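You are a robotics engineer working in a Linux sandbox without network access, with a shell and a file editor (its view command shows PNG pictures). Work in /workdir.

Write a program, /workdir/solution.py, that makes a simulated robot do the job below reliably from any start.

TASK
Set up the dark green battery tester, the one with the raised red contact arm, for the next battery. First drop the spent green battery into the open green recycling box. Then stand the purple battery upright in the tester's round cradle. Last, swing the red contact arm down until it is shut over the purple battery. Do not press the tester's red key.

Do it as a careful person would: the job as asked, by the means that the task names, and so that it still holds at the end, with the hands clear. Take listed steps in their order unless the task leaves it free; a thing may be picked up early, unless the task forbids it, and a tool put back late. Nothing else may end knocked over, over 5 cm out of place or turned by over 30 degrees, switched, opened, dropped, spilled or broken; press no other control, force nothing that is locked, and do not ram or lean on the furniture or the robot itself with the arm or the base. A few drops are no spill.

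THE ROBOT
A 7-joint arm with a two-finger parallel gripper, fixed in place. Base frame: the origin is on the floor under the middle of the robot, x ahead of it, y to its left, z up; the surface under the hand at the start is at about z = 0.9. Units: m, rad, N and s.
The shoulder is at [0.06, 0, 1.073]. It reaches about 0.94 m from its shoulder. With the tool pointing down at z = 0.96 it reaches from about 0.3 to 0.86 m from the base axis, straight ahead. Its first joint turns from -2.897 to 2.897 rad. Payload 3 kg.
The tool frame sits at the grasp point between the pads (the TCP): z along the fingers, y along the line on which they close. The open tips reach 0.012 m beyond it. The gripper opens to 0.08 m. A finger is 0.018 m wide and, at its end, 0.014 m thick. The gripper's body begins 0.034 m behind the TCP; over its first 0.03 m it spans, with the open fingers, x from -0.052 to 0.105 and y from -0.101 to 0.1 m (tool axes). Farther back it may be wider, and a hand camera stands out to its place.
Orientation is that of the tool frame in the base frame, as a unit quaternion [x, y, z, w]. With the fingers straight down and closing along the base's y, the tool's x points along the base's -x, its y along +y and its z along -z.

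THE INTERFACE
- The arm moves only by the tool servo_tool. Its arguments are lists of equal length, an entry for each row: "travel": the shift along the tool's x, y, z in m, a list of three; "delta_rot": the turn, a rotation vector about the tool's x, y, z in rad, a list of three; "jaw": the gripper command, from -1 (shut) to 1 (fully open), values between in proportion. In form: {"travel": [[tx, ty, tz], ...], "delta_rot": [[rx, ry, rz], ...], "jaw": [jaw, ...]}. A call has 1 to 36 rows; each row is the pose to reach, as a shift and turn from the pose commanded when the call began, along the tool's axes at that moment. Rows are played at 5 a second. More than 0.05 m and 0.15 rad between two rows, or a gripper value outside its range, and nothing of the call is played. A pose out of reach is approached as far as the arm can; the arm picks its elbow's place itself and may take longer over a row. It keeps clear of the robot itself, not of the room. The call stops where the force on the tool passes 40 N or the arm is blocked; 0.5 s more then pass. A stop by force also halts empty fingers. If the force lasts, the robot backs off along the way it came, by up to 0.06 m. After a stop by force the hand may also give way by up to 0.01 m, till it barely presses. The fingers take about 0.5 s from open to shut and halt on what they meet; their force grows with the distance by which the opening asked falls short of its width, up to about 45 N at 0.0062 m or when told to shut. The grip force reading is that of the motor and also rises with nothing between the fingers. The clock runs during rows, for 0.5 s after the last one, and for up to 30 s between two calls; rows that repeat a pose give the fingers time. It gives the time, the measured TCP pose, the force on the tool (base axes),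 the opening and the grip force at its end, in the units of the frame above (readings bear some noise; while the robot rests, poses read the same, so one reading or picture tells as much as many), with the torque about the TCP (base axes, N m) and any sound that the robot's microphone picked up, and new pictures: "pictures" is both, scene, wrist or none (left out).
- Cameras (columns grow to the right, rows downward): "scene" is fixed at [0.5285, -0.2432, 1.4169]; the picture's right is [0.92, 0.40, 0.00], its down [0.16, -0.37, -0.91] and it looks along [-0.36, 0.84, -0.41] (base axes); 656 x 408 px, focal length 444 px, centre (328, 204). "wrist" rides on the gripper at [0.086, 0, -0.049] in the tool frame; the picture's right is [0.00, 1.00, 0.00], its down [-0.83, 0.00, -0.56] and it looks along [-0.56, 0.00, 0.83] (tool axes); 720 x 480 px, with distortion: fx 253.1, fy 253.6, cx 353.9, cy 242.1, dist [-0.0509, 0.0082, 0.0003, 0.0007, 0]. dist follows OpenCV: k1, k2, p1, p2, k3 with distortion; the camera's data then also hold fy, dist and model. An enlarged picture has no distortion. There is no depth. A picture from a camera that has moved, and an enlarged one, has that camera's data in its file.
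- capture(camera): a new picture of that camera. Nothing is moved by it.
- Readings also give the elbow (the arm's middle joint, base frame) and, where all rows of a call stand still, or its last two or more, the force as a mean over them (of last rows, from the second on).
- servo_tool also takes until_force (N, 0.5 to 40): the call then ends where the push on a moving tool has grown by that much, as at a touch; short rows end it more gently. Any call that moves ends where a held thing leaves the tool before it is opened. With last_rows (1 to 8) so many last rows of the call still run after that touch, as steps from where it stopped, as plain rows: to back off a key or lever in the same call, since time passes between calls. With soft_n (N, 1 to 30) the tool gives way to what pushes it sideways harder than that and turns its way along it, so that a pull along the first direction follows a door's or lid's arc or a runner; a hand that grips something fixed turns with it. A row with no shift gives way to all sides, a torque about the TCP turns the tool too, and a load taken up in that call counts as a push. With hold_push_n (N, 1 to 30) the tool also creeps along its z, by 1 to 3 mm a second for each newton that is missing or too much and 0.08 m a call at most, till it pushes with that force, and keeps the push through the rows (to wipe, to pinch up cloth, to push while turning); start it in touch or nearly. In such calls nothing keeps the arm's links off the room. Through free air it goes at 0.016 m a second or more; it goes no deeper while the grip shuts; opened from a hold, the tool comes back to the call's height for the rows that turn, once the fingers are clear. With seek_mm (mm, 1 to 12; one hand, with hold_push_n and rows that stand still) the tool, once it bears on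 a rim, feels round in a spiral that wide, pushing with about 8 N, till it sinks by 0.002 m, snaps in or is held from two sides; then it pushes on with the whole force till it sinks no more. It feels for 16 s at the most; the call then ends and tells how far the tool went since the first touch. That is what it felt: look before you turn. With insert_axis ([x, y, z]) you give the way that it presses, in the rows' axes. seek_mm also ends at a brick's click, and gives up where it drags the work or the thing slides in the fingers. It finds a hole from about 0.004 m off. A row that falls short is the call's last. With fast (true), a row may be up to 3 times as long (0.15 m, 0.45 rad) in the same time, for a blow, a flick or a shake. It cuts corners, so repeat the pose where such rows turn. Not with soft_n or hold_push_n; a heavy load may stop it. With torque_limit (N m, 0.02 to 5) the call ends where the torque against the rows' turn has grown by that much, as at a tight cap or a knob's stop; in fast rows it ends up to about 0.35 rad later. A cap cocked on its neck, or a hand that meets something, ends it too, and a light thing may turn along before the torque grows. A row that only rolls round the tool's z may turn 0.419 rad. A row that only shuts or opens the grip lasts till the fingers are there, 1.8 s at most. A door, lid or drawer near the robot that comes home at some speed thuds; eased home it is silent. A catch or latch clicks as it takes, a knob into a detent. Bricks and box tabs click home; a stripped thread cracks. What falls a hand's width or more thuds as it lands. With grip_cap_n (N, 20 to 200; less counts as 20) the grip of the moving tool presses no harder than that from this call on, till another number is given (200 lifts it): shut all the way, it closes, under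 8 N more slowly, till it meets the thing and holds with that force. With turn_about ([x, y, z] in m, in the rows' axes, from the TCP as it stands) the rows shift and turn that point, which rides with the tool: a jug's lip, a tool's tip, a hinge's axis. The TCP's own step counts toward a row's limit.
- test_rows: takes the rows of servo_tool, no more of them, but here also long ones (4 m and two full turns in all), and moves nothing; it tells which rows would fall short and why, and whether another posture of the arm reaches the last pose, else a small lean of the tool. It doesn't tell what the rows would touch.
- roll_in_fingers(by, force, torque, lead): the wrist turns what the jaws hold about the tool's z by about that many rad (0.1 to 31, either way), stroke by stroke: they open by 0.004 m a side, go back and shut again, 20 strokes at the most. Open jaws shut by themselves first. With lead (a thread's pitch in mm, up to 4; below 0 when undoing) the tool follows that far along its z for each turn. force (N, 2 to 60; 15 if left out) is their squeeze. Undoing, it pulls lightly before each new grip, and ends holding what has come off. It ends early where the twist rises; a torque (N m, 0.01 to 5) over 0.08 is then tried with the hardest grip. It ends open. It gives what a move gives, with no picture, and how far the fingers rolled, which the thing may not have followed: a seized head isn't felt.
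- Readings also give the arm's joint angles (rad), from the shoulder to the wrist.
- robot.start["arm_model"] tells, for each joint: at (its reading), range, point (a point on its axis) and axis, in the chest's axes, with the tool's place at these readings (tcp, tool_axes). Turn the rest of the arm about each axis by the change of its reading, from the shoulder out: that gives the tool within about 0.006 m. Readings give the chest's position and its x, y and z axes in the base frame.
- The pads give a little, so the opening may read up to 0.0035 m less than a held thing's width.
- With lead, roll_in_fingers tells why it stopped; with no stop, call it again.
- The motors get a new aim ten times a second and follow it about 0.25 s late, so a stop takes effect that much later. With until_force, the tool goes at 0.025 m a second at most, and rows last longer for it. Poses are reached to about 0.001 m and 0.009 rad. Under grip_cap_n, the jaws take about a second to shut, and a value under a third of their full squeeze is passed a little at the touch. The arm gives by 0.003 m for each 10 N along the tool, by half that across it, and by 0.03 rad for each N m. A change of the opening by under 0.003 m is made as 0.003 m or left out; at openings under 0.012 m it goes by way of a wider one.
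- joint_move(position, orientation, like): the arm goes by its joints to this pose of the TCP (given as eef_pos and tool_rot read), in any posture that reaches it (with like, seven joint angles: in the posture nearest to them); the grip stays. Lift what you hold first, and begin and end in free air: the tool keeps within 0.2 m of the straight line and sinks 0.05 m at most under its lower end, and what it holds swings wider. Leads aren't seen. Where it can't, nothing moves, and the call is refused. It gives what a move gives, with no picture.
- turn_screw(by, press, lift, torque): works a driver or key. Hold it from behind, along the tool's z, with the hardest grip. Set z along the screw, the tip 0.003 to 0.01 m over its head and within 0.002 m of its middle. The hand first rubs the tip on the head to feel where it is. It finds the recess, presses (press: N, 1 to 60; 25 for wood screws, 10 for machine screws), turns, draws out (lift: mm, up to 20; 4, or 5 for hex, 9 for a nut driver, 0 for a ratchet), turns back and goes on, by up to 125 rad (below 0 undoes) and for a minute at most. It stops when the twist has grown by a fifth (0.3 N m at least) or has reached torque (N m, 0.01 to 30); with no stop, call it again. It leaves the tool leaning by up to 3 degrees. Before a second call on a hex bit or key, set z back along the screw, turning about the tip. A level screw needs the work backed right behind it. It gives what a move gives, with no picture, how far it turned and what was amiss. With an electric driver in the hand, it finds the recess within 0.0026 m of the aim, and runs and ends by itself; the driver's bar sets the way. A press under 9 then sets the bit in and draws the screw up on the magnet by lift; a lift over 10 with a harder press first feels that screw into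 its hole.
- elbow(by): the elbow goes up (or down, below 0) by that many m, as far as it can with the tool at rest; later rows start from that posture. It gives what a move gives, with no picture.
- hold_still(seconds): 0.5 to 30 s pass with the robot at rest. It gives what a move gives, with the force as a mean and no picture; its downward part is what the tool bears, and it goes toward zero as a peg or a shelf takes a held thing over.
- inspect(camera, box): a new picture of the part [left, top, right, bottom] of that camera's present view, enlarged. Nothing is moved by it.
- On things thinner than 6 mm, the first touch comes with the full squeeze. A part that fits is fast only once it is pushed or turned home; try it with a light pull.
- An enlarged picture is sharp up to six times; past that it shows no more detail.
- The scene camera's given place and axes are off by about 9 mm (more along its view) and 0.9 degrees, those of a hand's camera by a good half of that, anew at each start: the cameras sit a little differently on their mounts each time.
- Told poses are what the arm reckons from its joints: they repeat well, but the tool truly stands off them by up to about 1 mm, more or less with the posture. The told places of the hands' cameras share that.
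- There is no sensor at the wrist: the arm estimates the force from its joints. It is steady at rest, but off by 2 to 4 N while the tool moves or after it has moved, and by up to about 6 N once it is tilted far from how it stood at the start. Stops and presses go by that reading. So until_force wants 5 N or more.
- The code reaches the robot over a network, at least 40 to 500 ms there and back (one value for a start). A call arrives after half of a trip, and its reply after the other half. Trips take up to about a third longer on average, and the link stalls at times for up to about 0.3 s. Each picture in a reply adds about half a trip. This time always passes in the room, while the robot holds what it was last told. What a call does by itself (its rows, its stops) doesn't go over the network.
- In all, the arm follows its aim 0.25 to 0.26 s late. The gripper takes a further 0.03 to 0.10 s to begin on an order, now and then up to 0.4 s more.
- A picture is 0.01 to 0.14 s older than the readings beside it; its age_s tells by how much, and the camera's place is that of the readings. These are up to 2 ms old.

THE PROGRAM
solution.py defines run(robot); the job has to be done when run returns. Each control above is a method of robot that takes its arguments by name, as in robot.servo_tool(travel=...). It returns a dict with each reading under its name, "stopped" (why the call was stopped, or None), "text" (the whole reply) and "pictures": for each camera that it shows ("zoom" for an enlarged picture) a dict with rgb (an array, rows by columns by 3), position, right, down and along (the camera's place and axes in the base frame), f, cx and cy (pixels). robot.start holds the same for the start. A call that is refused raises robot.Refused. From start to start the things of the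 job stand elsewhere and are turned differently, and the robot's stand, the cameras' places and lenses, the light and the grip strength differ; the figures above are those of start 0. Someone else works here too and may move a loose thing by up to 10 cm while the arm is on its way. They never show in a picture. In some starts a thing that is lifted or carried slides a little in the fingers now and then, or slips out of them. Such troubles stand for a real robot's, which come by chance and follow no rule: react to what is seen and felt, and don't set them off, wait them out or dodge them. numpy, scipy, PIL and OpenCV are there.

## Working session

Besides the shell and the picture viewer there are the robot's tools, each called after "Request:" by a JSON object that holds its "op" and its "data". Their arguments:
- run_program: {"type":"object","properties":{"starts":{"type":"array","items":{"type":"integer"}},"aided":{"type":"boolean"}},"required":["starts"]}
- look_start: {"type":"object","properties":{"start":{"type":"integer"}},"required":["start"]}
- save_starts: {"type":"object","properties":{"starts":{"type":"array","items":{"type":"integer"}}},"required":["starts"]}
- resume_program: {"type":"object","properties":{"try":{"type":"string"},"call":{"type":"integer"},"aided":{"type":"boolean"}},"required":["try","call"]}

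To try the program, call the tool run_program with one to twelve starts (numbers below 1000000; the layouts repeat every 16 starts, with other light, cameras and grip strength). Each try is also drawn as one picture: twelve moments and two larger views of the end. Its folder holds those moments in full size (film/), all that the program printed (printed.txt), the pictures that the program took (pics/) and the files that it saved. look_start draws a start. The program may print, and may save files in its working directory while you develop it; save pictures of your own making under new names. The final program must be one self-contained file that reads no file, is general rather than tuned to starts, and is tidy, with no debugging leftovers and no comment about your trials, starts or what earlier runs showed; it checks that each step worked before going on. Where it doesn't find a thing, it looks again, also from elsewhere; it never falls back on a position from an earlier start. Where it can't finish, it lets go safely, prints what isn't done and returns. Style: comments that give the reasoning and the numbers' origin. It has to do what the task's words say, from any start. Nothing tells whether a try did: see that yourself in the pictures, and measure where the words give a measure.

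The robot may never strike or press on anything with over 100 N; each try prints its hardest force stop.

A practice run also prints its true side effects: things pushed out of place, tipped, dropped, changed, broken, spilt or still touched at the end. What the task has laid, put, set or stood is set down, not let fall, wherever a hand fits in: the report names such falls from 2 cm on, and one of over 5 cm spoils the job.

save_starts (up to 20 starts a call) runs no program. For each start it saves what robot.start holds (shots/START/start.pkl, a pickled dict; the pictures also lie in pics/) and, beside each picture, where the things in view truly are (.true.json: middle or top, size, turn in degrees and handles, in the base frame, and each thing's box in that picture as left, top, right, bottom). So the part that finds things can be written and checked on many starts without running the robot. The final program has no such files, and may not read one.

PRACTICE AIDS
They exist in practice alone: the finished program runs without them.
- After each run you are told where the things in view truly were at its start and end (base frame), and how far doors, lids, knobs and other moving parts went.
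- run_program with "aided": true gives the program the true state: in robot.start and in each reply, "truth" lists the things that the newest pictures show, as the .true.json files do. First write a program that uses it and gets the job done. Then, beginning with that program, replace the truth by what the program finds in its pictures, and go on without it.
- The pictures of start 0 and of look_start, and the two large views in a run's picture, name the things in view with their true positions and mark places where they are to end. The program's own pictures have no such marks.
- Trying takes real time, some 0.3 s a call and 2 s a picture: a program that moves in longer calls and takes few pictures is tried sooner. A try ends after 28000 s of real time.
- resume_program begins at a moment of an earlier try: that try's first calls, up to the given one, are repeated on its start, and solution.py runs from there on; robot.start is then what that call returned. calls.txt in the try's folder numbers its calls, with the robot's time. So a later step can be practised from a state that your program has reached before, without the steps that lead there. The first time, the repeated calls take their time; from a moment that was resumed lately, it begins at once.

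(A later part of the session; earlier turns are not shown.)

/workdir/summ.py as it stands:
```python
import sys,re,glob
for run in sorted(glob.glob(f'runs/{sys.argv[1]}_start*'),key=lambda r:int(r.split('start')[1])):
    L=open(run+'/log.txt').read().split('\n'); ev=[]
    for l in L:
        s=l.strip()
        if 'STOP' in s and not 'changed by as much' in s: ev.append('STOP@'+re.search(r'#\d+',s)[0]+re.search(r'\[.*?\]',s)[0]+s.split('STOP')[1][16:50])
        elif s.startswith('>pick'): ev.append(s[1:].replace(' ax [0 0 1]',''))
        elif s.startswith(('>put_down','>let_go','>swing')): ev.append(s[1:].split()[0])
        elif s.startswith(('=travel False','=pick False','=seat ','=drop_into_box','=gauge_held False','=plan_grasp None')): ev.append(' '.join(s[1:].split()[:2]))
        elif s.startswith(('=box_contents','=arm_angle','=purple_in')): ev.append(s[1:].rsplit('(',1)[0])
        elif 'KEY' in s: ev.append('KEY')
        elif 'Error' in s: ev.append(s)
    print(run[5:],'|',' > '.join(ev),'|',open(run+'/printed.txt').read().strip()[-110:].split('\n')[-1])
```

```bash
cd /workdir && python3 summ.py 016 | head -80; wc -l src/*.py
```

```text
016_start4 | pick green B([0 0 0.965]) > STOP@#28[0 0.0005 1.02 -0.0009 0.4009]5: the held thing left the tool; t > pick False > let_go > pick green B([0 0 0.965]) > STOP@#43[0.0287 -0.0387 1.13 0.0043 0.4007]11: the held thing left the tool;  > travel False > drop_into_box False > let_go > pick green B([0.1071 -0.0777 0.9165] ax [-0.174 -0.985 0]) > pick False > let_go > pick green B([0.0956 -0.076 0.9165] ax [-0.232 -0.973 0]) > pick False > let_go > pick green B([0.1071 -0.0782 0.9165] ax [-0.228 -0.974 0]) > pick False > let_go > pick green B([0.1067 -0.0776 0.9165] ax [-0.225 -0.974 0]) > pick False > let_go > pick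 green B([0.1045 -0.0754 0.9165] ax [-0.084 -0.996 0]) > pick False > let_go > pick green B([-0.1045 0.5633 0.9165] ax [0.959 0.285 0]) > pick False > let_go | Not done: drop the green battery into the box; stand the purple battery in the cradle; shut the contact arm.
016_start9 | pick green B([0 0 0.965]) > drop_into_box True > box_contents 0  > pick purple B([-0.2864 -0.3687 0.93]) > seat True > swing > arm_angle (0.0349, 0.6323)  > purple_in_cradle 0.6429  | Done.
016_start42 | pick green B([0 0 0.965]) > pick False > let_go > pick green B([0 0 0.965]) > drop_into_box True > box_contents 0.0001  > pick purple B([-0.2881 -0.255 0.93]) > STOP@#67[-0.134 -0.0282 0.9705 0.0031 0.4001]13: the held thing left the tool;  > travel False > seat False > let_go > pick purple B([-0.1849 -0.0408 0.9165] ax [-0.276 0.961 0]) > seat False > let_go > put_down > pick purple B([-0.1713 -0.0799 0.9165] ax [-1 0 0]) > pick False > let_go > pick purple B([-0.1706 -0.0794 0.9165] ax [-0.998 -0.06 0]) > pick False > let_go > pick purple B([-0.1703 -0.0794 0.9165] ax [-0.998 -0.06 0]) > pick False > let_go > pick purple B([-0.169 -0.0804 0.9165] ax [-0.997 -0.082 0]) > pick False > let_go > pick purple B([-0.1696 -0.0801 0.9165] ax [-0.998 -0.06 0]) > pick False > let_go > pick purple B([-0.1701 -0.0796 0.9165] ax [-0.999 -0.045 0]) > pick False > let_go > pick purple B([-0.1701 -0.0795 0.9165] ax [-0.998 -0.06 0]) > pick False > let_go > pick purple B([-0.1694 -0.0805 0.9165] ax [-0.997 -0.072 0]) > pick False > let_go > pick purple B([-0.1696 -0.0803 0.9165] ax [-0.998 -0.07 0]) > pick False > let_go > pick purple B([-0.1689 -0.0804 0.9165] ax [-0.997 -0.075 0]) > pick False > let_go > pick purple B([-0.1693 -0.0806 0.9165] ax [-0.996 -0.09 0]) > pick False > let_go > pick purple B([-0.1698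 -0.0801 0.9165] ax [-0.998 -0.06 0]) > pick False > let_go > pick purple B([-0.1692 -0.0803 0.9165] ax [-0.998 -0.07 0]) > pick False > let_go > pick purple B([-0.1694 -0.0807 0.9165] ax [-0.996 -0.09 0]) > pick False > let_go | Not done: stand the purple battery in the cradle; shut the contact arm.
016_start122 | pick green B([0 0 0.965]) > drop_into_box True > box_contents 0.0002  > pick purple B([-0.2914 -0.2572 0.93]) > seat True > swing > arm_angle (0.0436, 0.6323)  > purple_in_cradle 0.9389  | Done.
016_start154 | pick green B([0 0 0.965]) > STOP@#40[0.0509 0.0542 1.154 -0.6479 0.3925]14: the arm was blocked; the comma > travel False > drop_into_box False > let_go > put_down > pick green B([-0.1695 -0.0813 0.93]) > pick False > let_go > travel False > pick green B([-0.2126 -0.5321 0.9165] ax [-0.951 0.31 0]) > pick False > let_go > pick green B([-0.0878 0.6092 0.9165] ax [0.993 -0.122 0]) > pick False > let_go > travel False > pick green B([-0.2166 -0.5309 0.9165] ax [-0.982 0.19 0]) > pick False > let_go > pick green B([-0.0879 0.6109 0.9165] ax [0.99 -0.144 0]) > pick False > let_go > travel False > box_contents 0  | Not done: drop the green battery into the box; stand the purple battery in the cradle; shut the contact arm.
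016_start298 | pick green B([0 0 0.965]) > drop_into_box True > box_contents 0.0002  > pick purple B([-0.2883 -0.2551 0.93]) > seat True > swing > arm_angle (0.0785, 0.6664)  > purple_in_cradle 0.9631  | Done.
   17 src/00_head.py
  164 src/10_camera.py
  109 src/20_tester.py
  222 src/30_things.py
  136 src/40_hand.py
  159 src/50_room.py
  504 src/60_job.py
 1311 total
```

```bash
cd /workdir && cat src/60_job.py
```

```text
# ---------------------------------------------------------------- the job

# At this lean the gripper's body stays a centimetre clear of the raised arm at the cradle.
LEAN = 0.4
# A standing battery is taken this far under its top; so far it can slide and still be held.
GRASP_DEPTH = 0.020
# 14 mm of play on either side of a battery, and 12 mm on either side of the paddle.
GRASP_OPENING, PADDLE_OPENING = 0.062, 0.048
# From this far back the fingertips are clear of a battery, and the camera sees it whole.
STANDOFF = 0.055
# The least force (N) that counts as a touch: the arm's estimate is off by up to 4 N in motion.
TOUCH = 7
# The arm lies on the battery at about 2 degrees, and is measured to about as much.
SHUT = np.radians(5)
# Print and glare hide up to half of a label's outline; a chance patch of colour fits a third of it.
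FAIR_FIT = 0.45

# Poses (u, v, z, heading, lean). HOME overlooks the work from the free side of the counter,
# FACING shows cradle and arm, and the survey sees the tester from several sides and heights.
HOME = np.array([-0.15, -0.08, 1.22, 0.0, 0.0])
FACING = np.array([-0.07, -0.03, 1.08, 0.0, 0.35])
SURVEY = [HOME, np.array([-0.05, -0.09, 1.13, 0.7, 0.0]), np.array([-0.05, 0.0, 1.13, -0.7, 0.0]), FACING,
          backed(np.array([0.0, 0.0, DECK + LENGTH - GRASP_DEPTH, 0.0, LEAN]), STANDOFF)]
# Together these show the counter before, beside and behind the tester.
LOOKOUTS = np.array([[-0.18, 0.00, 1.12, -0.9, 0.2], [-0.20, -0.33, 1.12, 1.2, 0.2], [-0.20, -0.15, 1.17, 0.0, 0.0],
                     [-0.18, 0.02, 1.15, 0.7, 0.2], [0.08, -0.24, 1.10, 1.3, 0.0], [0.06, 0.06, 1.12, -0.7, 0.0]])
# The free counter before the tester, where a battery can be set down; the best places come first.
FREE_U, FREE_V = [-0.17, -0.145, -0.20], [-0.08, -0.12, -0.04, -0.18]
HEADINGS = np.radians(np.arange(-180, 180, 15))


class Stuck(Exception):
    """A step can't be finished; the message says why."""


def upright_lean(held):
    """The lean of the hand at which the held battery (in the tool frame) stands plus pole up."""
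    return np.arctan2(-held.axis[0], -held.axis[2])


def grasps(kind, battery):
    """Groups of grasp poses with their penalties (in m of clearance), the best group first."""
    if battery.tilt < 0.5:
        options = grid(HEADINGS, [LEAN, 0.33, 0.5, 0.15], [GRASP_DEPTH, 0.013])
        yield ([np.r_[battery.middle + (LENGTH / 2 - depth) * UP, heading, lean] for heading, lean, depth in options],
               np.abs(options - [0, LEAN, GRASP_DEPTH]) @ [0.002, 0.05, 0.7])
        return
    # 3 mm over a lying battery's axis the fingertips stay 5 mm off what it lies on.
    middle = battery.middle + 0.003 * UP
    if kind == "purple":
        # Taken near its plus pole with the hand leaning over that pole, it stands up when the
        # hand leans back by 1.1 rad; the gripper's body then just clears the counter.
        options = grid([0.45, 0.55, 0.35], [0.014])
        yield ([np.r_[middle + shift * battery.axis, battery.heading + np.pi, lean] for lean, shift in options],
               0.04 * np.abs(options[:, 0] - 0.45))
    options = grid([0, np.pi], [0, 0.25, -0.25, -0.5], [0, 0.012, -0.012])
    yield ([np.r_[middle + shift * battery.axis, battery.heading + turn, lean] for turn, lean, shift in options],
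           np.abs(options) @ [0.0003, 0.008, 0.3])


class Job:
    def __init__(self, robot):
        self.robot, self.hand = robot, Hand(robot)
        self.room = Room(self.hand)
        # The battery in the fingers: its colour, and how it lies in the tool frame.
        self.kind, self.held = None, None
        self.bumps = 0

    # ---- getting about

    def travel(self, goal):
        """Go to a pose by a clear way; returns False if there is none or the load is lost."""
        hand = self.hand
        # The third joint swings the elbow to the side, where the arm is apt to block itself.
        if abs(hand.state["joint angles"][2]) > 0.8:
            hand.raise_elbow()
        start, width = hand.pose, hand.state["width"]
        ways = self.room.routes(start, hand.unwound(goal), width, self.held)
        way = next((way for way in ways[:12] if hand.reaches(*way)), None)
        if way is None:
            return False
        # A stop takes 0.25 s to work, so the steps are split up where something is near.
        poses = path([start, *way], 0.025 if self.held else STEP, TURN)
        gaps = self.room.clearance(poses, width, self.held)
        parts = 1 + (gaps < 0.7 * BERTH) + (gaps < 0.35 * BERTH).astype(int)
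        arrived = hand.move(*np.vstack([np.linspace(a, b, n + 1)[1:]
                                        for a, b, n in zip([start, *poses], poses, parts)]))
        if self.held and not self.holding():
            return False
        self.bumps += not arrived
        if not arrived and self.bumps > 2:
            raise Stuck("something is in the arm's way")
        return arrived

    def best_pose(self, poses, penalties, approach=lambda pose: pose, most_strain=0.06, **things):
        """The clearest of the poses that can be reached from their approach poses, or None."""
        hand = self.hand
        poses = np.array([hand.unwound(pose) for pose in poses])
        before = np.array([approach(pose) for pose in poses])
        gaps = np.minimum(self.room.clearance(before, GRASP_OPENING, **things),
                          self.room.clearance(poses, GRASP_OPENING, ignored=things.get("ignored")))
        # Past half the berth, more clearance is worth nothing.
        strains = np.maximum(self.room.strain(before), self.room.strain(poses))
        order = [k for k in np.argsort(penalties + 0.5 * strains - np.minimum(gaps, BERTH / 2))
                 if gaps[k] > 0.002 and strains[k] < most_strain]
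        return next((poses[k] for k in order[:30] if hand.reaches(before[k], poses[k])), None)

    def look(self):
        """A new picture from the hand. The box may be moved at any time, so it is looked for in each."""
        view = self.hand.look()
        if view.place[2] > RIM + 0.03:
            box, score = spot_box(view)
            if score > 0.6:
                self.room.box = box
        return view

    # ---- finding the tester

    def glimpse_tester(self):
        """The tester's rough pose from the pictures at hand, else with the hand turned to either side."""
        hand, start = self.hand, self.hand.pose
        pictures = {camera: Picture(data) for camera, data in self.robot.start["pictures"].items()}
        for turn in (0.0, 0.8, 1.6, -0.8):
            if turn:
                hand.move(start + [0, 0, 0, turn, 0], until_force=TOUCH)
                pictures = {camera: hand.picture(camera) for camera in pictures}
            wrist, scene = (spot_tester(View(pictures[camera])) for camera in ("wrist", "scene"))
            # The scene camera is farther off and less well placed, so it has to fit clearly better.
            frame, score = scene if scene[1] > max(wrist[1] + 0.1 * (wrist[1] > 0.7), 0.7) else wrist
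            if score > 0.7:
                return frame
        raise Stuck("the tester is not to be seen")

    def edge_away(self):
        """The hand may begin right beside the press lever: first shift it to where it is freer."""
        start = self.hand.pose
        shifts = 0.06 * unit(grid([0, -1, 1], [0, -1, 1], [0], [0], [0]))
        gaps = [self.room.clearance(start + part * shifts, FULLY_OPEN) for part in (0.25, 0.5, 0.75, 1.0)]
        self.hand.move(start + shifts[np.argmax(np.minimum(gaps, BERTH).sum(0))], step=0.01)

    def find_tester(self):
        hand = self.hand
        hand.frame = self.glimpse_tester()
        self.edge_away()
        self.travel(HOME)
        frame, score = spot_tester(View(hand.picture()))
        if score > 0.8:
            hand.frame = frame
        # The cradle leaves a battery 2 mm of play, and the camera's told place is off by 5 mm.
        # Views of the tester's panel from several sides settle both that and the tester's pose.
        traces, error, best = [], np.inf, 0.3
        for count, pose in enumerate(2 * SURVEY, 1):
            if self.travel(pose):
                view = self.look()
                trace = trace_panel(view.picture, hand.frame, hand.mount)
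                if trace:
                    traces.append(trace)
                    hand.frame, hand.mount, error = calibrate(traces, hand.frame)
                purple, score = spot_battery(view, "purple")
                if score > best:
                    self.room.batteries["purple"], best = purple, score
            if count >= len(SURVEY) and len(traces) >= 3 and error < 0.5:
                return
        raise Stuck("the tester could not be measured")

    # ---- finding, taking and setting down a battery

    def sight(self, kind, view=None):
        """The battery of that colour as a picture shows it, or None."""
        view = view or self.look()
        battery, score = SEATED, seated_score(view, kind)
        if score < FAIR_FIT:
            battery, score = spot_battery(view, kind)
        if score < FAIR_FIT:
            return None
        self.room.batteries[kind] = battery
        return battery

    def find(self, kind):
        """Look for a battery from here, from farther back, from the lookouts and with the scene camera."""
        battery = self.sight(kind)
        for pose in [backed(raised(self.hand.pose, 0.04), 0.06), *LOOKOUTS, HOME]:
            if battery is None and self.travel(pose):
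                battery = self.sight(kind)
        return battery or self.sight(kind, View(self.hand.picture("scene"), self.hand.frame))

    def holding(self):
        return self.held is not None and self.hand.grips(2 * RADIUS)

    def plan_grasp(self, kind, battery):
        # Only a battery close to the robot justifies a cramped arm.
        options = (self.best_pose(poses, penalties, lambda pose: backed(pose, STANDOFF), strain, ignored=kind)
                   for strain in (0.05, 0.14) for poses, penalties in grasps(kind, battery))
        return next((pose for pose in options if pose is not None), None)

    def pick(self, kind, battery):
        """Take a battery and lift it; returns whether it is in the fingers."""
        hand = self.hand
        hand.set_jaws(GRASP_OPENING)
        # It may roll or be moved meanwhile, so go on only when a close look finds it where it was.
        for _ in range(8):
            grasp = self.plan_grasp(kind, battery)
            if grasp is None or not self.travel(backed(grasp, STANDOFF)):
                return False
            expected, battery = battery, self.sight(kind)
            if battery is None:
                return False
            if battery.near(expected, 0.003):
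                break
        else:
            return False
        grasp[:3] += battery.middle - expected.middle
        if not hand.move(grasp, step=0.01, until_force=TOUCH + 3):
            return False
        hand.set_jaws(0.0, grip_cap_n=200)
        if not hand.grips(2 * RADIUS):
            return False
        # The pads centre the battery between them and turn it parallel to their faces.
        pose = hand.pose
        axes = tool_axes(pose) * [1, 0, 1]
        self.kind, self.held = kind, Battery((battery.middle - pose[:3]) @ axes, battery.axis @ axes)
        del self.room.batteries[kind]
        lift = 0.025 + (CRADLE_DEPTH + 0.007) * (battery is SEATED)
        return hand.move(raised(grasp, lift), step=0.01) and self.holding()

    def over(self, point, heading, lean):
        """The pose that brings the held battery's middle to a point."""
        return np.r_[point - tool_axes(np.r_[0, 0, 0, heading, lean]) @ self.held.middle, heading, lean]

    def upright_at(self, u, v, foot, heading):
        return self.over(np.r_[u, v, foot + LENGTH / 2], heading, upright_lean(self.held))

    def release(self):
        """Open, and draw the fingers off: back or up, whichever is freer."""
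        pose = self.hand.pose
        if self.holding():
            axes = tool_axes(pose)
            self.room.batteries[self.kind] = Battery(pose[:3] + axes @ self.held.middle, axes @ self.held.axis)
        self.held = None
        self.hand.set_jaws(GRASP_OPENING)
        ways = np.array([backed(pose, STANDOFF), raised(pose, STANDOFF)])
        gaps = np.minimum(self.room.clearance(ways, GRASP_OPENING, ignored=self.kind), BERTH)
        self.hand.move(ways[np.argmax(gaps)], step=0.015)

    def rests(self):
        """Groups of poses that rest the held battery on the free counter, with their penalties."""
        lean = upright_lean(self.held)
        options = grid(FREE_U, FREE_V, HEADINGS[::2])
        penalties = np.abs(options - [FREE_U[0], FREE_V[0], 0]) @ [0.03, 0.03, 0.003]
        if abs(lean) < 1.35:
            yield [self.upright_at(u, v, COUNTER, heading) for u, v, heading in options], penalties
        # Where the grasp doesn't allow that, lay it so that it can be taken for standing up.
        for k, (u, v, heading) in enumerate(options):
            lying = Battery([u, v, COUNTER + RADIUS], -spin(heading)[:, 0])
            grasp = np.array(next(grasps("purple", lying))[0][:1])
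            penalties[k] += self.room.strain(grasp)[0] + max(0.005 - self.room.clearance(grasp, GRASP_OPENING)[0], 0) * 9
        turn, level = (np.pi, lean - np.pi / 2) if lean > 0 else (0.0, lean + np.pi / 2)
        yield [self.over(np.r_[u, v, COUNTER + RADIUS], heading + turn, level) for u, v, heading in options], penalties

    def put_down(self):
        """Lower the held battery onto the counter until it touches."""
        for poses, penalties in self.rests():
            rest = self.best_pose(poses, penalties, lambda pose: raised(pose, GRASP_DEPTH), load=self.held)
            if rest is not None and self.travel(raised(rest, GRASP_DEPTH)):
                self.hand.move(raised(rest, -0.007), step=0.004, until_force=TOUCH)
                return
            if not self.holding():
                return
        # With no way to a free place, whatever lies under it has to do.
        pose = self.hand.pose
        self.hand.move(raised(pose, COUNTER + 0.01 - pose[2]), until_force=TOUCH)

    def let_go(self):
        """End with the hand empty, open and a little way back, whatever it was doing."""
        if self.holding():
            self.put_down()
        if self.hand.state["width"] < 0.02:
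            # The battery has slipped out and may lie right beside the fingers.
            self.hand.move(raised(self.hand.pose, 0.02), step=0.01)
        self.release()

    # ---- step 1: the green battery into the box

    def hover_over_box(self):
        """Bring the held battery over the box's middle; returns whether it is there."""
        room = self.room
        for _ in range(5):
            box = room.box
            # A small lean lets the hand come lowest and the camera look in afterwards.
            options = grid(HEADINGS[6:19], [0.25, 0.4, 0.5], [0, -0.012])
            poses = [self.over(np.r_[box[0] + shift, box[1], RIM + LENGTH / 2 + 0.015], heading, lean)
                     for heading, lean, shift in options]
            hover = self.best_pose(poses, np.abs(options - [0, 0.25, 0]) @ [0.002, 0.01, 0.1], load=self.held)
            if hover is None or not self.travel(hover):
                return False
            # The opening leaves 35 mm of play; the second look shows whether the box stands still.
            for _ in range(4):
                before = room.box
                self.look()
                if np.linalg.norm(room.box[:2] - before[:2]) < 0.005:
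                    break
            if np.linalg.norm(room.box[:2] - box[:2]) < 0.016:
                return True
        return False

    def drop_into_box(self):
        """Returns whether the battery was let go over the box's opening."""
        hand = self.hand
        # Plan as if it hung as low in the fingers as it can.
        self.held = Battery(self.held.middle - GRASP_DEPTH * UP @ tool_axes(hand.pose), self.held.axis)
        if not self.hover_over_box():
            return False
        # The shorter the fall the better: go down till the hand is 1 cm from the rim.
        hover = hand.pose
        lower = np.array([raised(hover, -drop) for drop in np.arange(0, 0.08, 0.005)])
        free = np.sum(np.cumprod(self.room.clearance(lower[1:], GRASP_OPENING) > 0.010))
        if not (hand.move(lower[free], step=0.01, until_force=TOUCH + 3) and self.holding()):
            return False
        self.held = None
        hand.set_jaws(GRASP_OPENING)
        hand.move(raised(hand.pose, 0.01))
        return True

    def box_has_battery(self):
        """Look down into the box, from the nearest pose that shows most of its floor."""
        box, now = self.room.box, self.hand.pose
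        poses = grid(box[0] + np.array([0.02, 0, -0.02]), box[1] + np.array([0, -0.03, 0.03]), [1.075, 1.10],
                     now[3] + np.array([0, -0.4, 0.4, -0.8, 0.8]), [0.1, 0.2, 0.3])
        hidden = []
        for pose, axes in zip(poses, tool_axes(poses)):
            eye = pose[:3] + axes @ LENS
            # The picture reaches 42 degrees from its centre; the whole floor has 120 points.
            seen = unit(box_inside(eye, box, 0.01) - eye) @ axes @ LENS_AXIS > np.cos(np.radians(42))
            hidden.append(1 - np.sum(seen) / 120)
        pose = self.best_pose(poses, 0.03 * np.array(hidden) + 0.003 * np.abs(poses[:, 3] - now[3]))
        if pose is not None:
            self.travel(pose)
        # A battery's cap alone measures 8 cm2, and an empty box shows none.
        return box_contents(self.look(), self.room.box) > 0.5e-4

    def discard_green(self):
        for pose in LOOKOUTS:
            if self.room.box is None and self.travel(pose):
                self.look()
        if self.room.box is None:
            raise Stuck("the recycling box is not to be seen")
        dropped = False
        for _ in range(8):
            battery = self.find("green")
            if battery is None:
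                # Let go over the opening and nowhere outside: it is in a corner of the box.
                if dropped or self.box_has_battery():
                    return
                raise Stuck("the green battery is not to be seen")
            if in_box(battery.middle, self.room.box):
                return
            dropped = self.pick("green", battery) and self.drop_into_box()
            if not dropped:
                self.let_go()
            if in_box(self.hand.pose, self.room.box, -0.04) and self.box_has_battery():
                return
        raise Stuck("the green battery could not be brought to the box")

    # ---- step 2: the purple battery into the cradle

    def gauge_held(self):
        """Measure how the purple battery sits in the fingers now, as it may have slid."""
        view, pose = self.look(), self.hand.pose
        axes = tool_axes(pose)

        def slid(moves):
            # Between the pads it can shift along the tool's x and z and turn about its y.
            turns = Rotation.from_rotvec(np.outer(moves[:, 2], [0, 1, 0]))
            middles = turns.apply(self.held.middle) + moves[:, [0]] * [1, 0, 0] + moves[:, [1]] * [0, 0, 1]
            return pose[:3] + middles @ axes.T, turns.apply(self.held.axis) @ axes.T

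        def score(moves):
            return battery_score(view, "purple", *slid(moves))

        moves = grid(np.arange(-0.025, 0.026, 0.005), np.arange(-0.015, 0.031, 0.005), np.arange(-0.6, 0.61, 0.15))
        move, _ = climb(score, moves[np.argmax(score(moves))], [0.002, 0.002, 0.05], 3)
        battery, fit = refine_purple(view, Battery(*(x[0] for x in slid(move[None]))), 0.003, 0.003, 0.05)
        if fit > 0.6:
            self.held = Battery((battery.middle - pose[:3]) @ axes, battery.axis @ axes)

    def cradle_heading(self):
        """The heading at which the battery, as it is held, can be lowered into the cradle, or None."""
        if not 0 < upright_lean(self.held) < 0.8:
            return None
        headings = HEADINGS[8:17]
        pose = self.best_pose([self.upright_at(0, 0, DECK, heading) for heading in headings],
                              0.004 * np.abs(headings), lambda pose: raised(pose, 0.04))
        return None if pose is None else pose[3]

    def seat(self):
        """Stand the held battery in the cradle and let go; returns whether that was done."""
        hand = self.hand
        # It is carried low to just before the tester, and only there lifted over the cradle's rim.
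        for u, foot in ((-0.115, DECK - 0.005), (0.0, DECK + CRADLE_DEPTH + GRASP_DEPTH + 0.004)):
            heading = self.cradle_heading()
            if heading is None or not self.travel(self.upright_at(u, 0, foot, heading)):
                return False
            self.gauge_held()
        for attempt in range(4):
            hand.move(self.upright_at(0, 0, DECK + 2 * CRADLE_DEPTH, heading), step=0.008, until_force=TOUCH)
            if not self.holding():
                break
            self.gauge_held()
            # Aim 5 mm under the cradle's floor, so that the touch ends the move.
            hand.move(*[self.upright_at(0, 0, DECK + rise, heading) for rise in (CRADLE_DEPTH + 0.01, -0.005)],
                      step=0.004, until_force=TOUCH + 2 * attempt)
            if not self.holding():
                break
            if seated_score(self.look(), "purple") > FAIR_FIT:
                self.release()
                return True
            if not (hand.move(raised(hand.pose, 0.02), step=0.01) and self.holding()):
                break
            self.gauge_held()
        return False

    def load_purple(self):
        battery = self.room.batteries.get("purple")
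        # A fallen battery takes up to three rounds: to lay it right, to stand it up, to seat it.
        for _ in range(16):
            battery = battery or self.find("purple")
            if battery is None:
                raise Stuck("the purple battery is not to be seen")
            if battery is SEATED:
                return
            if not (self.pick("purple", battery) and self.seat()):
                self.let_go()
            battery = None
        raise Stuck("the purple battery could not be seated")

    # ---- step 3: the contact arm

    def swing(self, start):
        """Take the paddle by its sides and lead it along its arc until it bears on the battery."""
        hand = self.hand

        def at(angle):
            # The slight lean keeps the wrist out from under the shelf.
            return np.r_[arm_point(angle, PADDLE_RADIUS), 0.0, 0.15]

        hand.set_jaws(PADDLE_OPENING)
        if not self.travel(backed(at(start), 0.03)):
            return
        if hand.move(at(start), step=0.01, until_force=TOUCH + 3):
            # A light grip lets the paddle turn between the pads; it needs a second to build up.
            hand.set_jaws(0.0, grip_cap_n=20)
            hand.set_jaws(0.0)
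            if hand.grips(2 * PADDLE_HALF[1]):
                arc = [at(angle) for angle in np.arange(start, np.radians(9), -np.radians(5))]
                if hand.move(at(start), *arc[1:]):
                    hand.move(*[at(angle) for angle in np.radians(np.arange(8, -5, -2))], until_force=TOUCH + 1)
        hand.set_jaws(PADDLE_OPENING)
        hand.move(backed(hand.pose, 0.035))

    def shut_arm(self):
        angle = RAISED
        for _ in range(3):
            self.swing(angle)
            self.travel(FACING)
            view = self.look()
            angle, score = arm_angle(view)
            if score > 0.4 and angle < SHUT:
                # Print and bar code cover up to half of the label's near side.
                if purple_in_cradle(view) < 0.2:
                    raise Stuck("the purple battery is not under the arm")
                return
            # Near its top stop the paddle is seen end on, and its angle can't be told.
            if score < 0.4 or angle > np.radians(85):
                angle = RAISED
        raise Stuck("the contact arm is not seen shut")

    def withdraw(self):
        """Leave nothing in the fingers and take the hand clear of the work."""
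        self.bumps = 0
        if self.hand.frame.any():
            if self.hand.opening == 0:
                self.let_go()
            self.travel(HOME)


def run(robot):
    job = Job(robot)
    steps = [("find the tester", job.find_tester),
             ("drop the green battery into the box", job.discard_green),
             ("stand the purple battery in the cradle", job.load_purple),
             ("shut the contact arm", job.shut_arm)]
    try:
        while steps:
            steps[0][1]()
            steps.pop(0)
    except (Stuck, robot.Refused) as reason:
        print(f"Stopped: {reason}.")
    try:
        job.withdraw()
    except (Stuck, robot.Refused) as reason:
        print(f"The hand could not be taken clear: {reason}.")
    print(f"Not done: {'; '.join(name for name, _ in steps)}." if steps else "Done.")
```

```bash
cd /workdir && cat src/40_hand.py src/50_room.py
```

```text
# ---------------------------------------------------------------- moving the hand

# From the robot's data sheet.
FULLY_OPEN = 0.08
SHOULDER = np.array([0.06, 0.0, 1.073])       # base frame
LENS = np.array([0.086, 0.0, -0.049])         # the hand camera, tool frame
LENS_AXIS = np.array([-0.56, 0.0, 0.83])
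MIDDLE_ROLL = -0.785                          # the middle of the last joint's range
MOST_ROWS = 36
# A row may shift by 0.05 m and turn by 0.15 rad; these leave room for the reading's noise.
STEP, TURN = 0.035, 0.11


def tool_axes(poses):
    """The tool's axes (as columns) at poses (u, v, z, heading, lean).

    The fingers point down and lean towards the heading; the camera trails behind them.
    """
    heading, lean = poses[..., 3], poses[..., 4, None]
    forward = np.stack([np.cos(heading), np.sin(heading), 0 * heading], -1)
    left, along = np.cross(UP, forward), forward * np.sin(lean) - UP * np.cos(lean)
    return np.stack([np.cross(left, along), left, along], -1)


def backed(pose, distance):
    """The pose drawn back along the fingers."""
    return np.r_[pose[:3] - distance * tool_axes(pose)[:, 2], pose[3:]]


def raised(pose, rise):
    return pose + np.r_[0, 0, rise, 0, 0]


def path(poses, step, turn):
    """Poses at most step (m) and turn (rad) apart, from the first one (left out) through the others."""
    rows = []
    for a, b in zip(poses, poses[1:]):
        count = max(np.linalg.norm(b[:3] - a[:3]) / step, np.linalg.norm(b[3:] - a[3:]) / turn, 1)
        rows.extend(np.linspace(a, b, int(np.ceil(count - 1e-6)) + 1)[1:])
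    return np.array(rows)


class Hand:
    """The tool and its camera, in the bench frame (the base frame until the tester is found)."""

    def __init__(self, robot):
        self.robot, self.state = robot, robot.start
        self.frame, self.mount = np.zeros(3), np.zeros(6)
        self.aim, self.opening = self.reading(), FULLY_OPEN

    def reading(self):
        return np.array(self.state["eef_pos"]), Rotation.from_quat(self.state["tool_rot"])

    def to_bench(self, point):
        return spin(-self.frame[2]) @ (point - np.r_[self.frame[:2], 0])

    @property
    def shoulder(self):
        return self.to_bench(SHOULDER)

    def unwound(self, pose, roll=MIDDLE_ROLL):
        """The same pose, its heading taken by whole turns nearest to a reading of the last joint.

        That joint reads the direction from the shoulder to the hand less the heading. Straight
        moves between such headings never run across its stop.
        """
        away = pose[:3] - self.shoulder
        middle = np.arctan2(away[1], away[0]) - roll
        return np.r_[pose[:3], middle + wrapped(pose[3] - middle), pose[4]]

    @property
    def pose(self):
        place, turn = self.reading()
        axes = spin(-self.frame[2]) @ turn.as_matrix()
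        heading, lean = np.arctan2(-axes[0, 1], axes[1, 1]), np.arctan2(-axes[2, 0], -axes[2, 2])
        return self.unwound(np.r_[self.to_bench(place), heading, lean], self.state["joint angles"][6])

    def grips(self, width):
        """Whether something this wide is squeezed; the pads make it read up to 3.5 mm less."""
        return abs(self.state["width"] + 0.001 - width) < 0.004 and self.state["grip_force"] > 8

    def rows(self, poses):
        """The poses as servo_tool wants them: relative to the pose last commanded."""
        place, turn = self.aim
        places = poses[:, :3] @ spin(self.frame[2]).T + np.r_[self.frame[:2], 0]
        turns = Rotation.from_matrix(spin(self.frame[2]) @ tool_axes(poses))
        vectors = (turn.inv() * turns).as_rotvec()
        # Past half a turn a rotation vector flips over; the rows must go on smoothly instead.
        for k in range(1, len(vectors)):
            if np.linalg.norm(vectors[k] - vectors[k - 1]) > np.pi:
                vectors[k] -= 2 * np.pi * unit(vectors[k])
        return dict(travel=turn.inv().apply(places - place).tolist(), delta_rot=vectors.tolist(),
                    jaw=[2 * self.opening / FULLY_OPEN - 1] * len(poses))

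    def reaches(self, *poses):
        """Whether the arm can go straight through the poses; nothing moves."""
        try:
            return "would fall short" not in self.robot.test_rows(
                **self.rows(path([self.pose, *poses], 0.15, 0.5)))["text"]
        except self.robot.Refused:
            return False

    def play(self, rows, **options):
        """One servo_tool call; returns whether it ran to its end."""
        self.state = self.robot.servo_tool(**rows, **options)
        place, turn = self.aim
        place, turn = place + turn.apply(rows["travel"][-1]), turn * Rotation.from_rotvec(rows["delta_rot"][-1])
        at, turned = self.reading()
        arrived = not self.state["stopped"] and np.linalg.norm(at - place) < 0.01
        # A stop moves the commanded pose to about where the tool is. Otherwise it is known, and
        # only pulled a little towards the reading so that no error can build up.
        pull = 0.3 if arrived else 1.0
        self.aim = (place + pull * (at - place),
                    turn * Rotation.from_rotvec(pull * (turn.inv() * turned).as_rotvec()))
        return arrived

    def move(self, *poses, step=STEP, **options):
        """Go straight through the poses; returns whether the tool arrived."""
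        rows = path([self.pose, *poses], step, TURN)
        return all(self.play(self.rows(rows[k:k + MOST_ROWS]), **options) for k in range(0, len(rows), MOST_ROWS))

    def set_jaws(self, opening, **options):
        self.opening = opening
        self.play(dict(travel=[[0, 0, 0]], delta_rot=[[0, 0, 0]], jaw=[2 * opening / FULLY_OPEN - 1]), **options)

    def raise_elbow(self):
        """As high as it will go; the tool stays where it is."""
        self.state = self.robot.elbow(by=0.3)

    def picture(self, camera="wrist"):
        return Picture(self.robot.capture(camera=camera)["pictures"][camera])

    def look(self):
        return View(self.picture(), self.frame, self.mount)


# ---------------------------------------------------------------- keeping clear of the room

# What stands round the tester, measured on the workbench and rounded outwards, as keep-out blocks:
# u from and to, v from and to, z from and to, and a radius grown round the block.
FIXTURES = np.array([
    [-0.340, 0.300, -2.000, 2.000, 0.000, 0.900, 0.000],    # counter
    [0.245, 0.500, -2.000, 2.000, 0.000, 2.000, 0.000],     # wall
    [-0.078, 0.078, -0.135, 0.055, 0.000, 0.904, 0.000],    # tester: foot plate
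    [-0.058, 0.058, -0.118, 0.038, 0.000, 0.935, 0.000],    # ... case
    [-0.040, -0.016, -0.098, -0.062, 0.000, 0.946, 0.006],  # ... red key, with a berth
    [-0.020, 0.020, -0.020, 0.020, 0.000, 0.948, 0.005],    # ... cradle
    [0.035, 0.053, -0.012, 0.012, 0.000, 1.010, 0.000],     # ... post
    [0.043, 0.062, -0.007, 0.007, 1.000, 1.060, 0.000],     # ... raised arm
    [0.055, 0.072, -0.012, 0.012, 1.060, 1.097, 0.000],     # ... and its paddle
    [-0.100, -0.100, -0.420, -0.260, 0.930, 0.979, 0.030],  # light bulbs
    [-0.130, -0.070, -0.470, -0.210, 0.000, 0.925, 0.000],  # their rack
    [-0.040, 0.110, -0.440, -0.240, 0.000, 0.975, 0.000],   # yellow tester
    [-0.266, -0.054, -0.606, -0.514, 0.000, 1.012, 0.000],  # tins
    [-0.270, -0.210, 0.030, 0.350, 0.000, 0.926, 0.000],    # soap bars
    [-0.120, 0.070, 0.180, 0.300, 0.000, 1.140, 0.000],     # soap press
    *[[u, u, 0.24, 0.24, z, z, 0.020] for u, z in np.linspace([-0.005, 1.122], [-0.145, 1.305], 10)],  # its lever
    [0.174, 0.250, -0.190, 0.750, 1.355, 1.380, 0.000],     # rail
    [0.160, 0.250, 0.160, 0.750, 1.230, 1.390, 0.000],      # dusters
    [0.035, 0.250, -2.000, 2.000, 1.470, 2.000, 0.000],     # shelf
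    [0.075, 0.250, -0.065, -0.025, 1.398, 1.500, 0.000],    # its bracket
    [-0.200, 0.250, 0.400, 2.000, 0.000, 1.200, 0.000],     # machine on the left
    [-0.200, 0.250, -2.000, -0.680, 0.000, 1.400, 0.000],   # cabinet on the right
])

# The hand as balls (x, y, z, radius in the tool frame). The spans are the data sheet's; the
# corners of body and camera are bevelled, and the wrist is that of the arm model.
HAND = np.vstack([
    grid([-0.045, -0.025, -0.005, 0.015, 0.035], np.linspace(-0.101, 0.101, 11), [-0.034], [0]),  # body: face
    grid([-0.052, 0.035], np.linspace(-0.101, 0.101, 11), [-0.045, -0.07, -0.10], [0]),           # ... sides
    grid([-0.008], [-0.101, 0.101], [-0.064, -0.10], [0]),                                        # ... ends
    grid([0.055, 0.075], [-0.025, 0, 0.025], [-0.036], [0]),                                      # camera: lens
    grid([0.105], [-0.025, 0, 0.025], [-0.054, -0.085], [0]),                                     # ... back
    grid([0], [0], [-0.13, -0.18, -0.23], [0.052]),                                               # wrist
    grid([0.035], [-0.035], [-0.135], [0.04]),                                                    # ... its handle
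    grid([-0.018, 0.018], [-0.018, 0.018], [-0.27], [0.022]),                                     # ... its top
])
# The distance that is kept from everything where there is a choice: some three times the map's error.
BERTH = 0.03
# Heights to travel at: over the counter, the tester, the box, the raised arm and the press lever.
LEVELS = (0.97, 1.02, 1.07, 1.10, 1.13, 1.20, 1.37)
# Detours lead over the free counter, past either side of the raised arm, or round the press lever.
DETOURS = [(-0.13, 0.0), (0.04, -0.055), (0.04, 0.055), (-0.31, 0.34)]
# A cost that no clear way reaches.
BLOCKED = 10000
# By the arm model the forearm ends this far behind the TCP, and this far off the tool's axis.
WRIST, WRIST_OFFSET = 0.207, 0.088


def block_distance(points, middles, halves):
    """Signed distances from points to blocks that lie along the axes; one block to a column."""
    gaps = np.abs(points[..., None, :] - middles) - halves
    return np.linalg.norm(np.maximum(gaps, 0), axis=-1) + np.minimum(gaps.max(-1), 0)


def finger_balls(opening):
    """The fingers thicken from 14 mm at the tips to about 26 mm at the body."""
    one = np.array([[0, opening / 2 + 0.007, 0.003, 0.009], [0, opening / 2 + 0.009, -0.010, 0.011],
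                    [0, opening / 2 + 0.013, -0.024, 0.014]])
    return np.vstack([one, one * [1, -1, 1, 1]])


def battery_balls(battery):
    """Three balls that cover a battery to within 5 mm of its rims."""
    return np.array([[*(battery.middle + k * battery.axis), RADIUS + 0.001] for k in (-0.015, 0, 0.015)])


class Room:
    """The fixtures, and the loose things where they were last seen."""

    def __init__(self, hand):
        self.hand, self.box, self.batteries = hand, None, {}

    def balls(self, poses, opening, load):
        """Middles (one row for each pose) and radii of the balls for hand, load and forearm's end."""
        axes = tool_axes(poses)
        balls = np.vstack([HAND, finger_balls(opening)] + ([battery_balls(load)] if load else []))
        points = poses[:, None, :3] + np.einsum("nij,mj->nmi", axes, balls[:, :3])
        # The forearm ends on the side of the elbow (0.33 m over the shoulder), and bulges to its right.
        along = axes[:, :, 2]
        wrist = poses[:, :3] - WRIST * along
        right = unit(np.cross(along, self.hand.shoulder + 0.33 * UP - wrist))
        end = wrist + WRIST_OFFSET * np.cross(right, along)
        return (np.concatenate([points, end[:, None], (end - 0.075 * right)[:, None]], 1),
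                np.r_[balls[:, 3], 0.06, 0.056])

    def clearance(self, poses, opening, load=None, ignored=None):
        """The least distance (m) between the room and the hand with its load, for each pose."""
        points, radii = self.balls(np.atleast_2d(poses), opening, load)
        blocks = np.vstack([FIXTURES] + [battery_balls(battery)[:, [0, 0, 1, 1, 2, 2, 3]]
                                         for kind, battery in self.batteries.items() if kind != ignored])
        lows, highs = blocks[:, 0:6:2], blocks[:, 1:6:2]
        # Blocks far from all the points are left out, for speed.
        near = np.all((lows < points.max((0, 1)) + 0.12) & (highs > points.min((0, 1)) - 0.12), 1)
        gaps = block_distance(points, (lows + highs)[near] / 2, (highs - lows)[near] / 2) - blocks[near, 6]
        gaps = gaps.min(-1, initial=1.0)
        if self.box is not None:
            local = (points - np.r_[self.box[:2], COUNTER + BOX_HALF[2]]) @ spin(self.box[2])
            gaps = np.minimum(gaps, block_distance(local, np.zeros(3), BOX_HALF)[..., 0])
        return (gaps - radii).min(1)

    def strain(self, poses):
        """How awkward each pose is for the arm, as a distance (m) that it would rather be away.

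        By the arm model the elbow is folded to its stop with the wrist 0.30 m from the shoulder's
        axis, and the wrist is straight, and flips over, at a lean of 0.55 rad away from it.
        """
        along = tool_axes(poses)[:, :, 2]
        away = (poses[:, :3] - WRIST * along - self.hand.shoulder) * [1, 1, 0]
        forward = np.sum(along * unit(away), 1)
        return np.maximum(0.35 - np.linalg.norm(away, axis=1), 0) + np.maximum(forward - np.sin(0.45), 0)

    def rate(self, way, opening, load, ends):
        """The cost of a way, in steps of 2 cm, and its least clearance away from its ends."""
        poses = path(way, 0.02, 0.15)
        gaps = self.clearance(poses, opening, load)
        # Nearness to things weighs most. High up the arm may meet the mast of its own stand.
        cost = np.sum(1 + 15 * np.maximum(1 - gaps / BERTH, 0) ** 2 + 100 * self.strain(poses)
                      + 40 * np.maximum(poses[:, 2] - 1.27, 0))
        if load:
            # A load may slip, so it is kept low, and off the key.
            cost += np.sum(10 * (poses[:, 2] - COUNTER) + 15 * (np.linalg.norm(poses[:, :2] - KEY, axis=1) < 0.05))
        # The ends are as they are: from them the clearance need only grow by 3 mm a step.
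        steps = 0.003 * np.arange(len(poses))
        excused = gaps > np.minimum(ends[0] + steps, ends[1] + steps[::-1]) - 0.004
        return cost + BLOCKED * np.sum(~excused & (gaps < 0.005)), gaps[~excused].min(initial=1.0)

    def routes(self, start, goal, opening, load):
        """Clear ways from start to goal, best first."""
        ends = self.clearance([start, goal], opening, load)
        if ends[1] < 0:
            return []
        ways = [[start, goal]]
        for height in LEVELS * int(np.linalg.norm(goal - start) > 0.03):
            up, over = raised(start, max(0, height - start[2])), raised(goal, max(0, height - goal[2]))
            ways.append([start, up, over, goal])
            ways += [[start, up, np.r_[u, v, height, turned[3:]], over, goal]
                     for u, v in DETOURS for turned in (start, goal)]
        rated = sorted(((*self.rate(way, opening, load, ends), way) for way in ways), key=lambda r: r[0])
        # Where even the best is tight, bend the first few by trial and error.
        random = np.random.default_rng(0)
        for cost, gap, way in rated[:3]:
            if rated[0][1] > BERTH / 2 or (rated[0][0] < BLOCKED and cost > 1.3 * rated[0][0]):
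                break
            way = np.vstack([start, path(way, 0.1, 1.0)])
            for _ in range(250 * (len(way) > 2)):
                bent, first = way.copy(), random.integers(1, len(way) - 1)
                bent[first:-1][:random.integers(1, 4)] += random.normal(0, [0.015, 0.015, 0.012, 0.15, 0.06])
                rating = self.rate(bent, opening, load, ends)
                if rating[0] < cost:
                    (cost, gap), way = rating, bent
            rated = sorted([*rated, (cost, gap, way)], key=lambda r: r[0])
        return [way[1:] for cost, _, way in rated if cost < BLOCKED]
```

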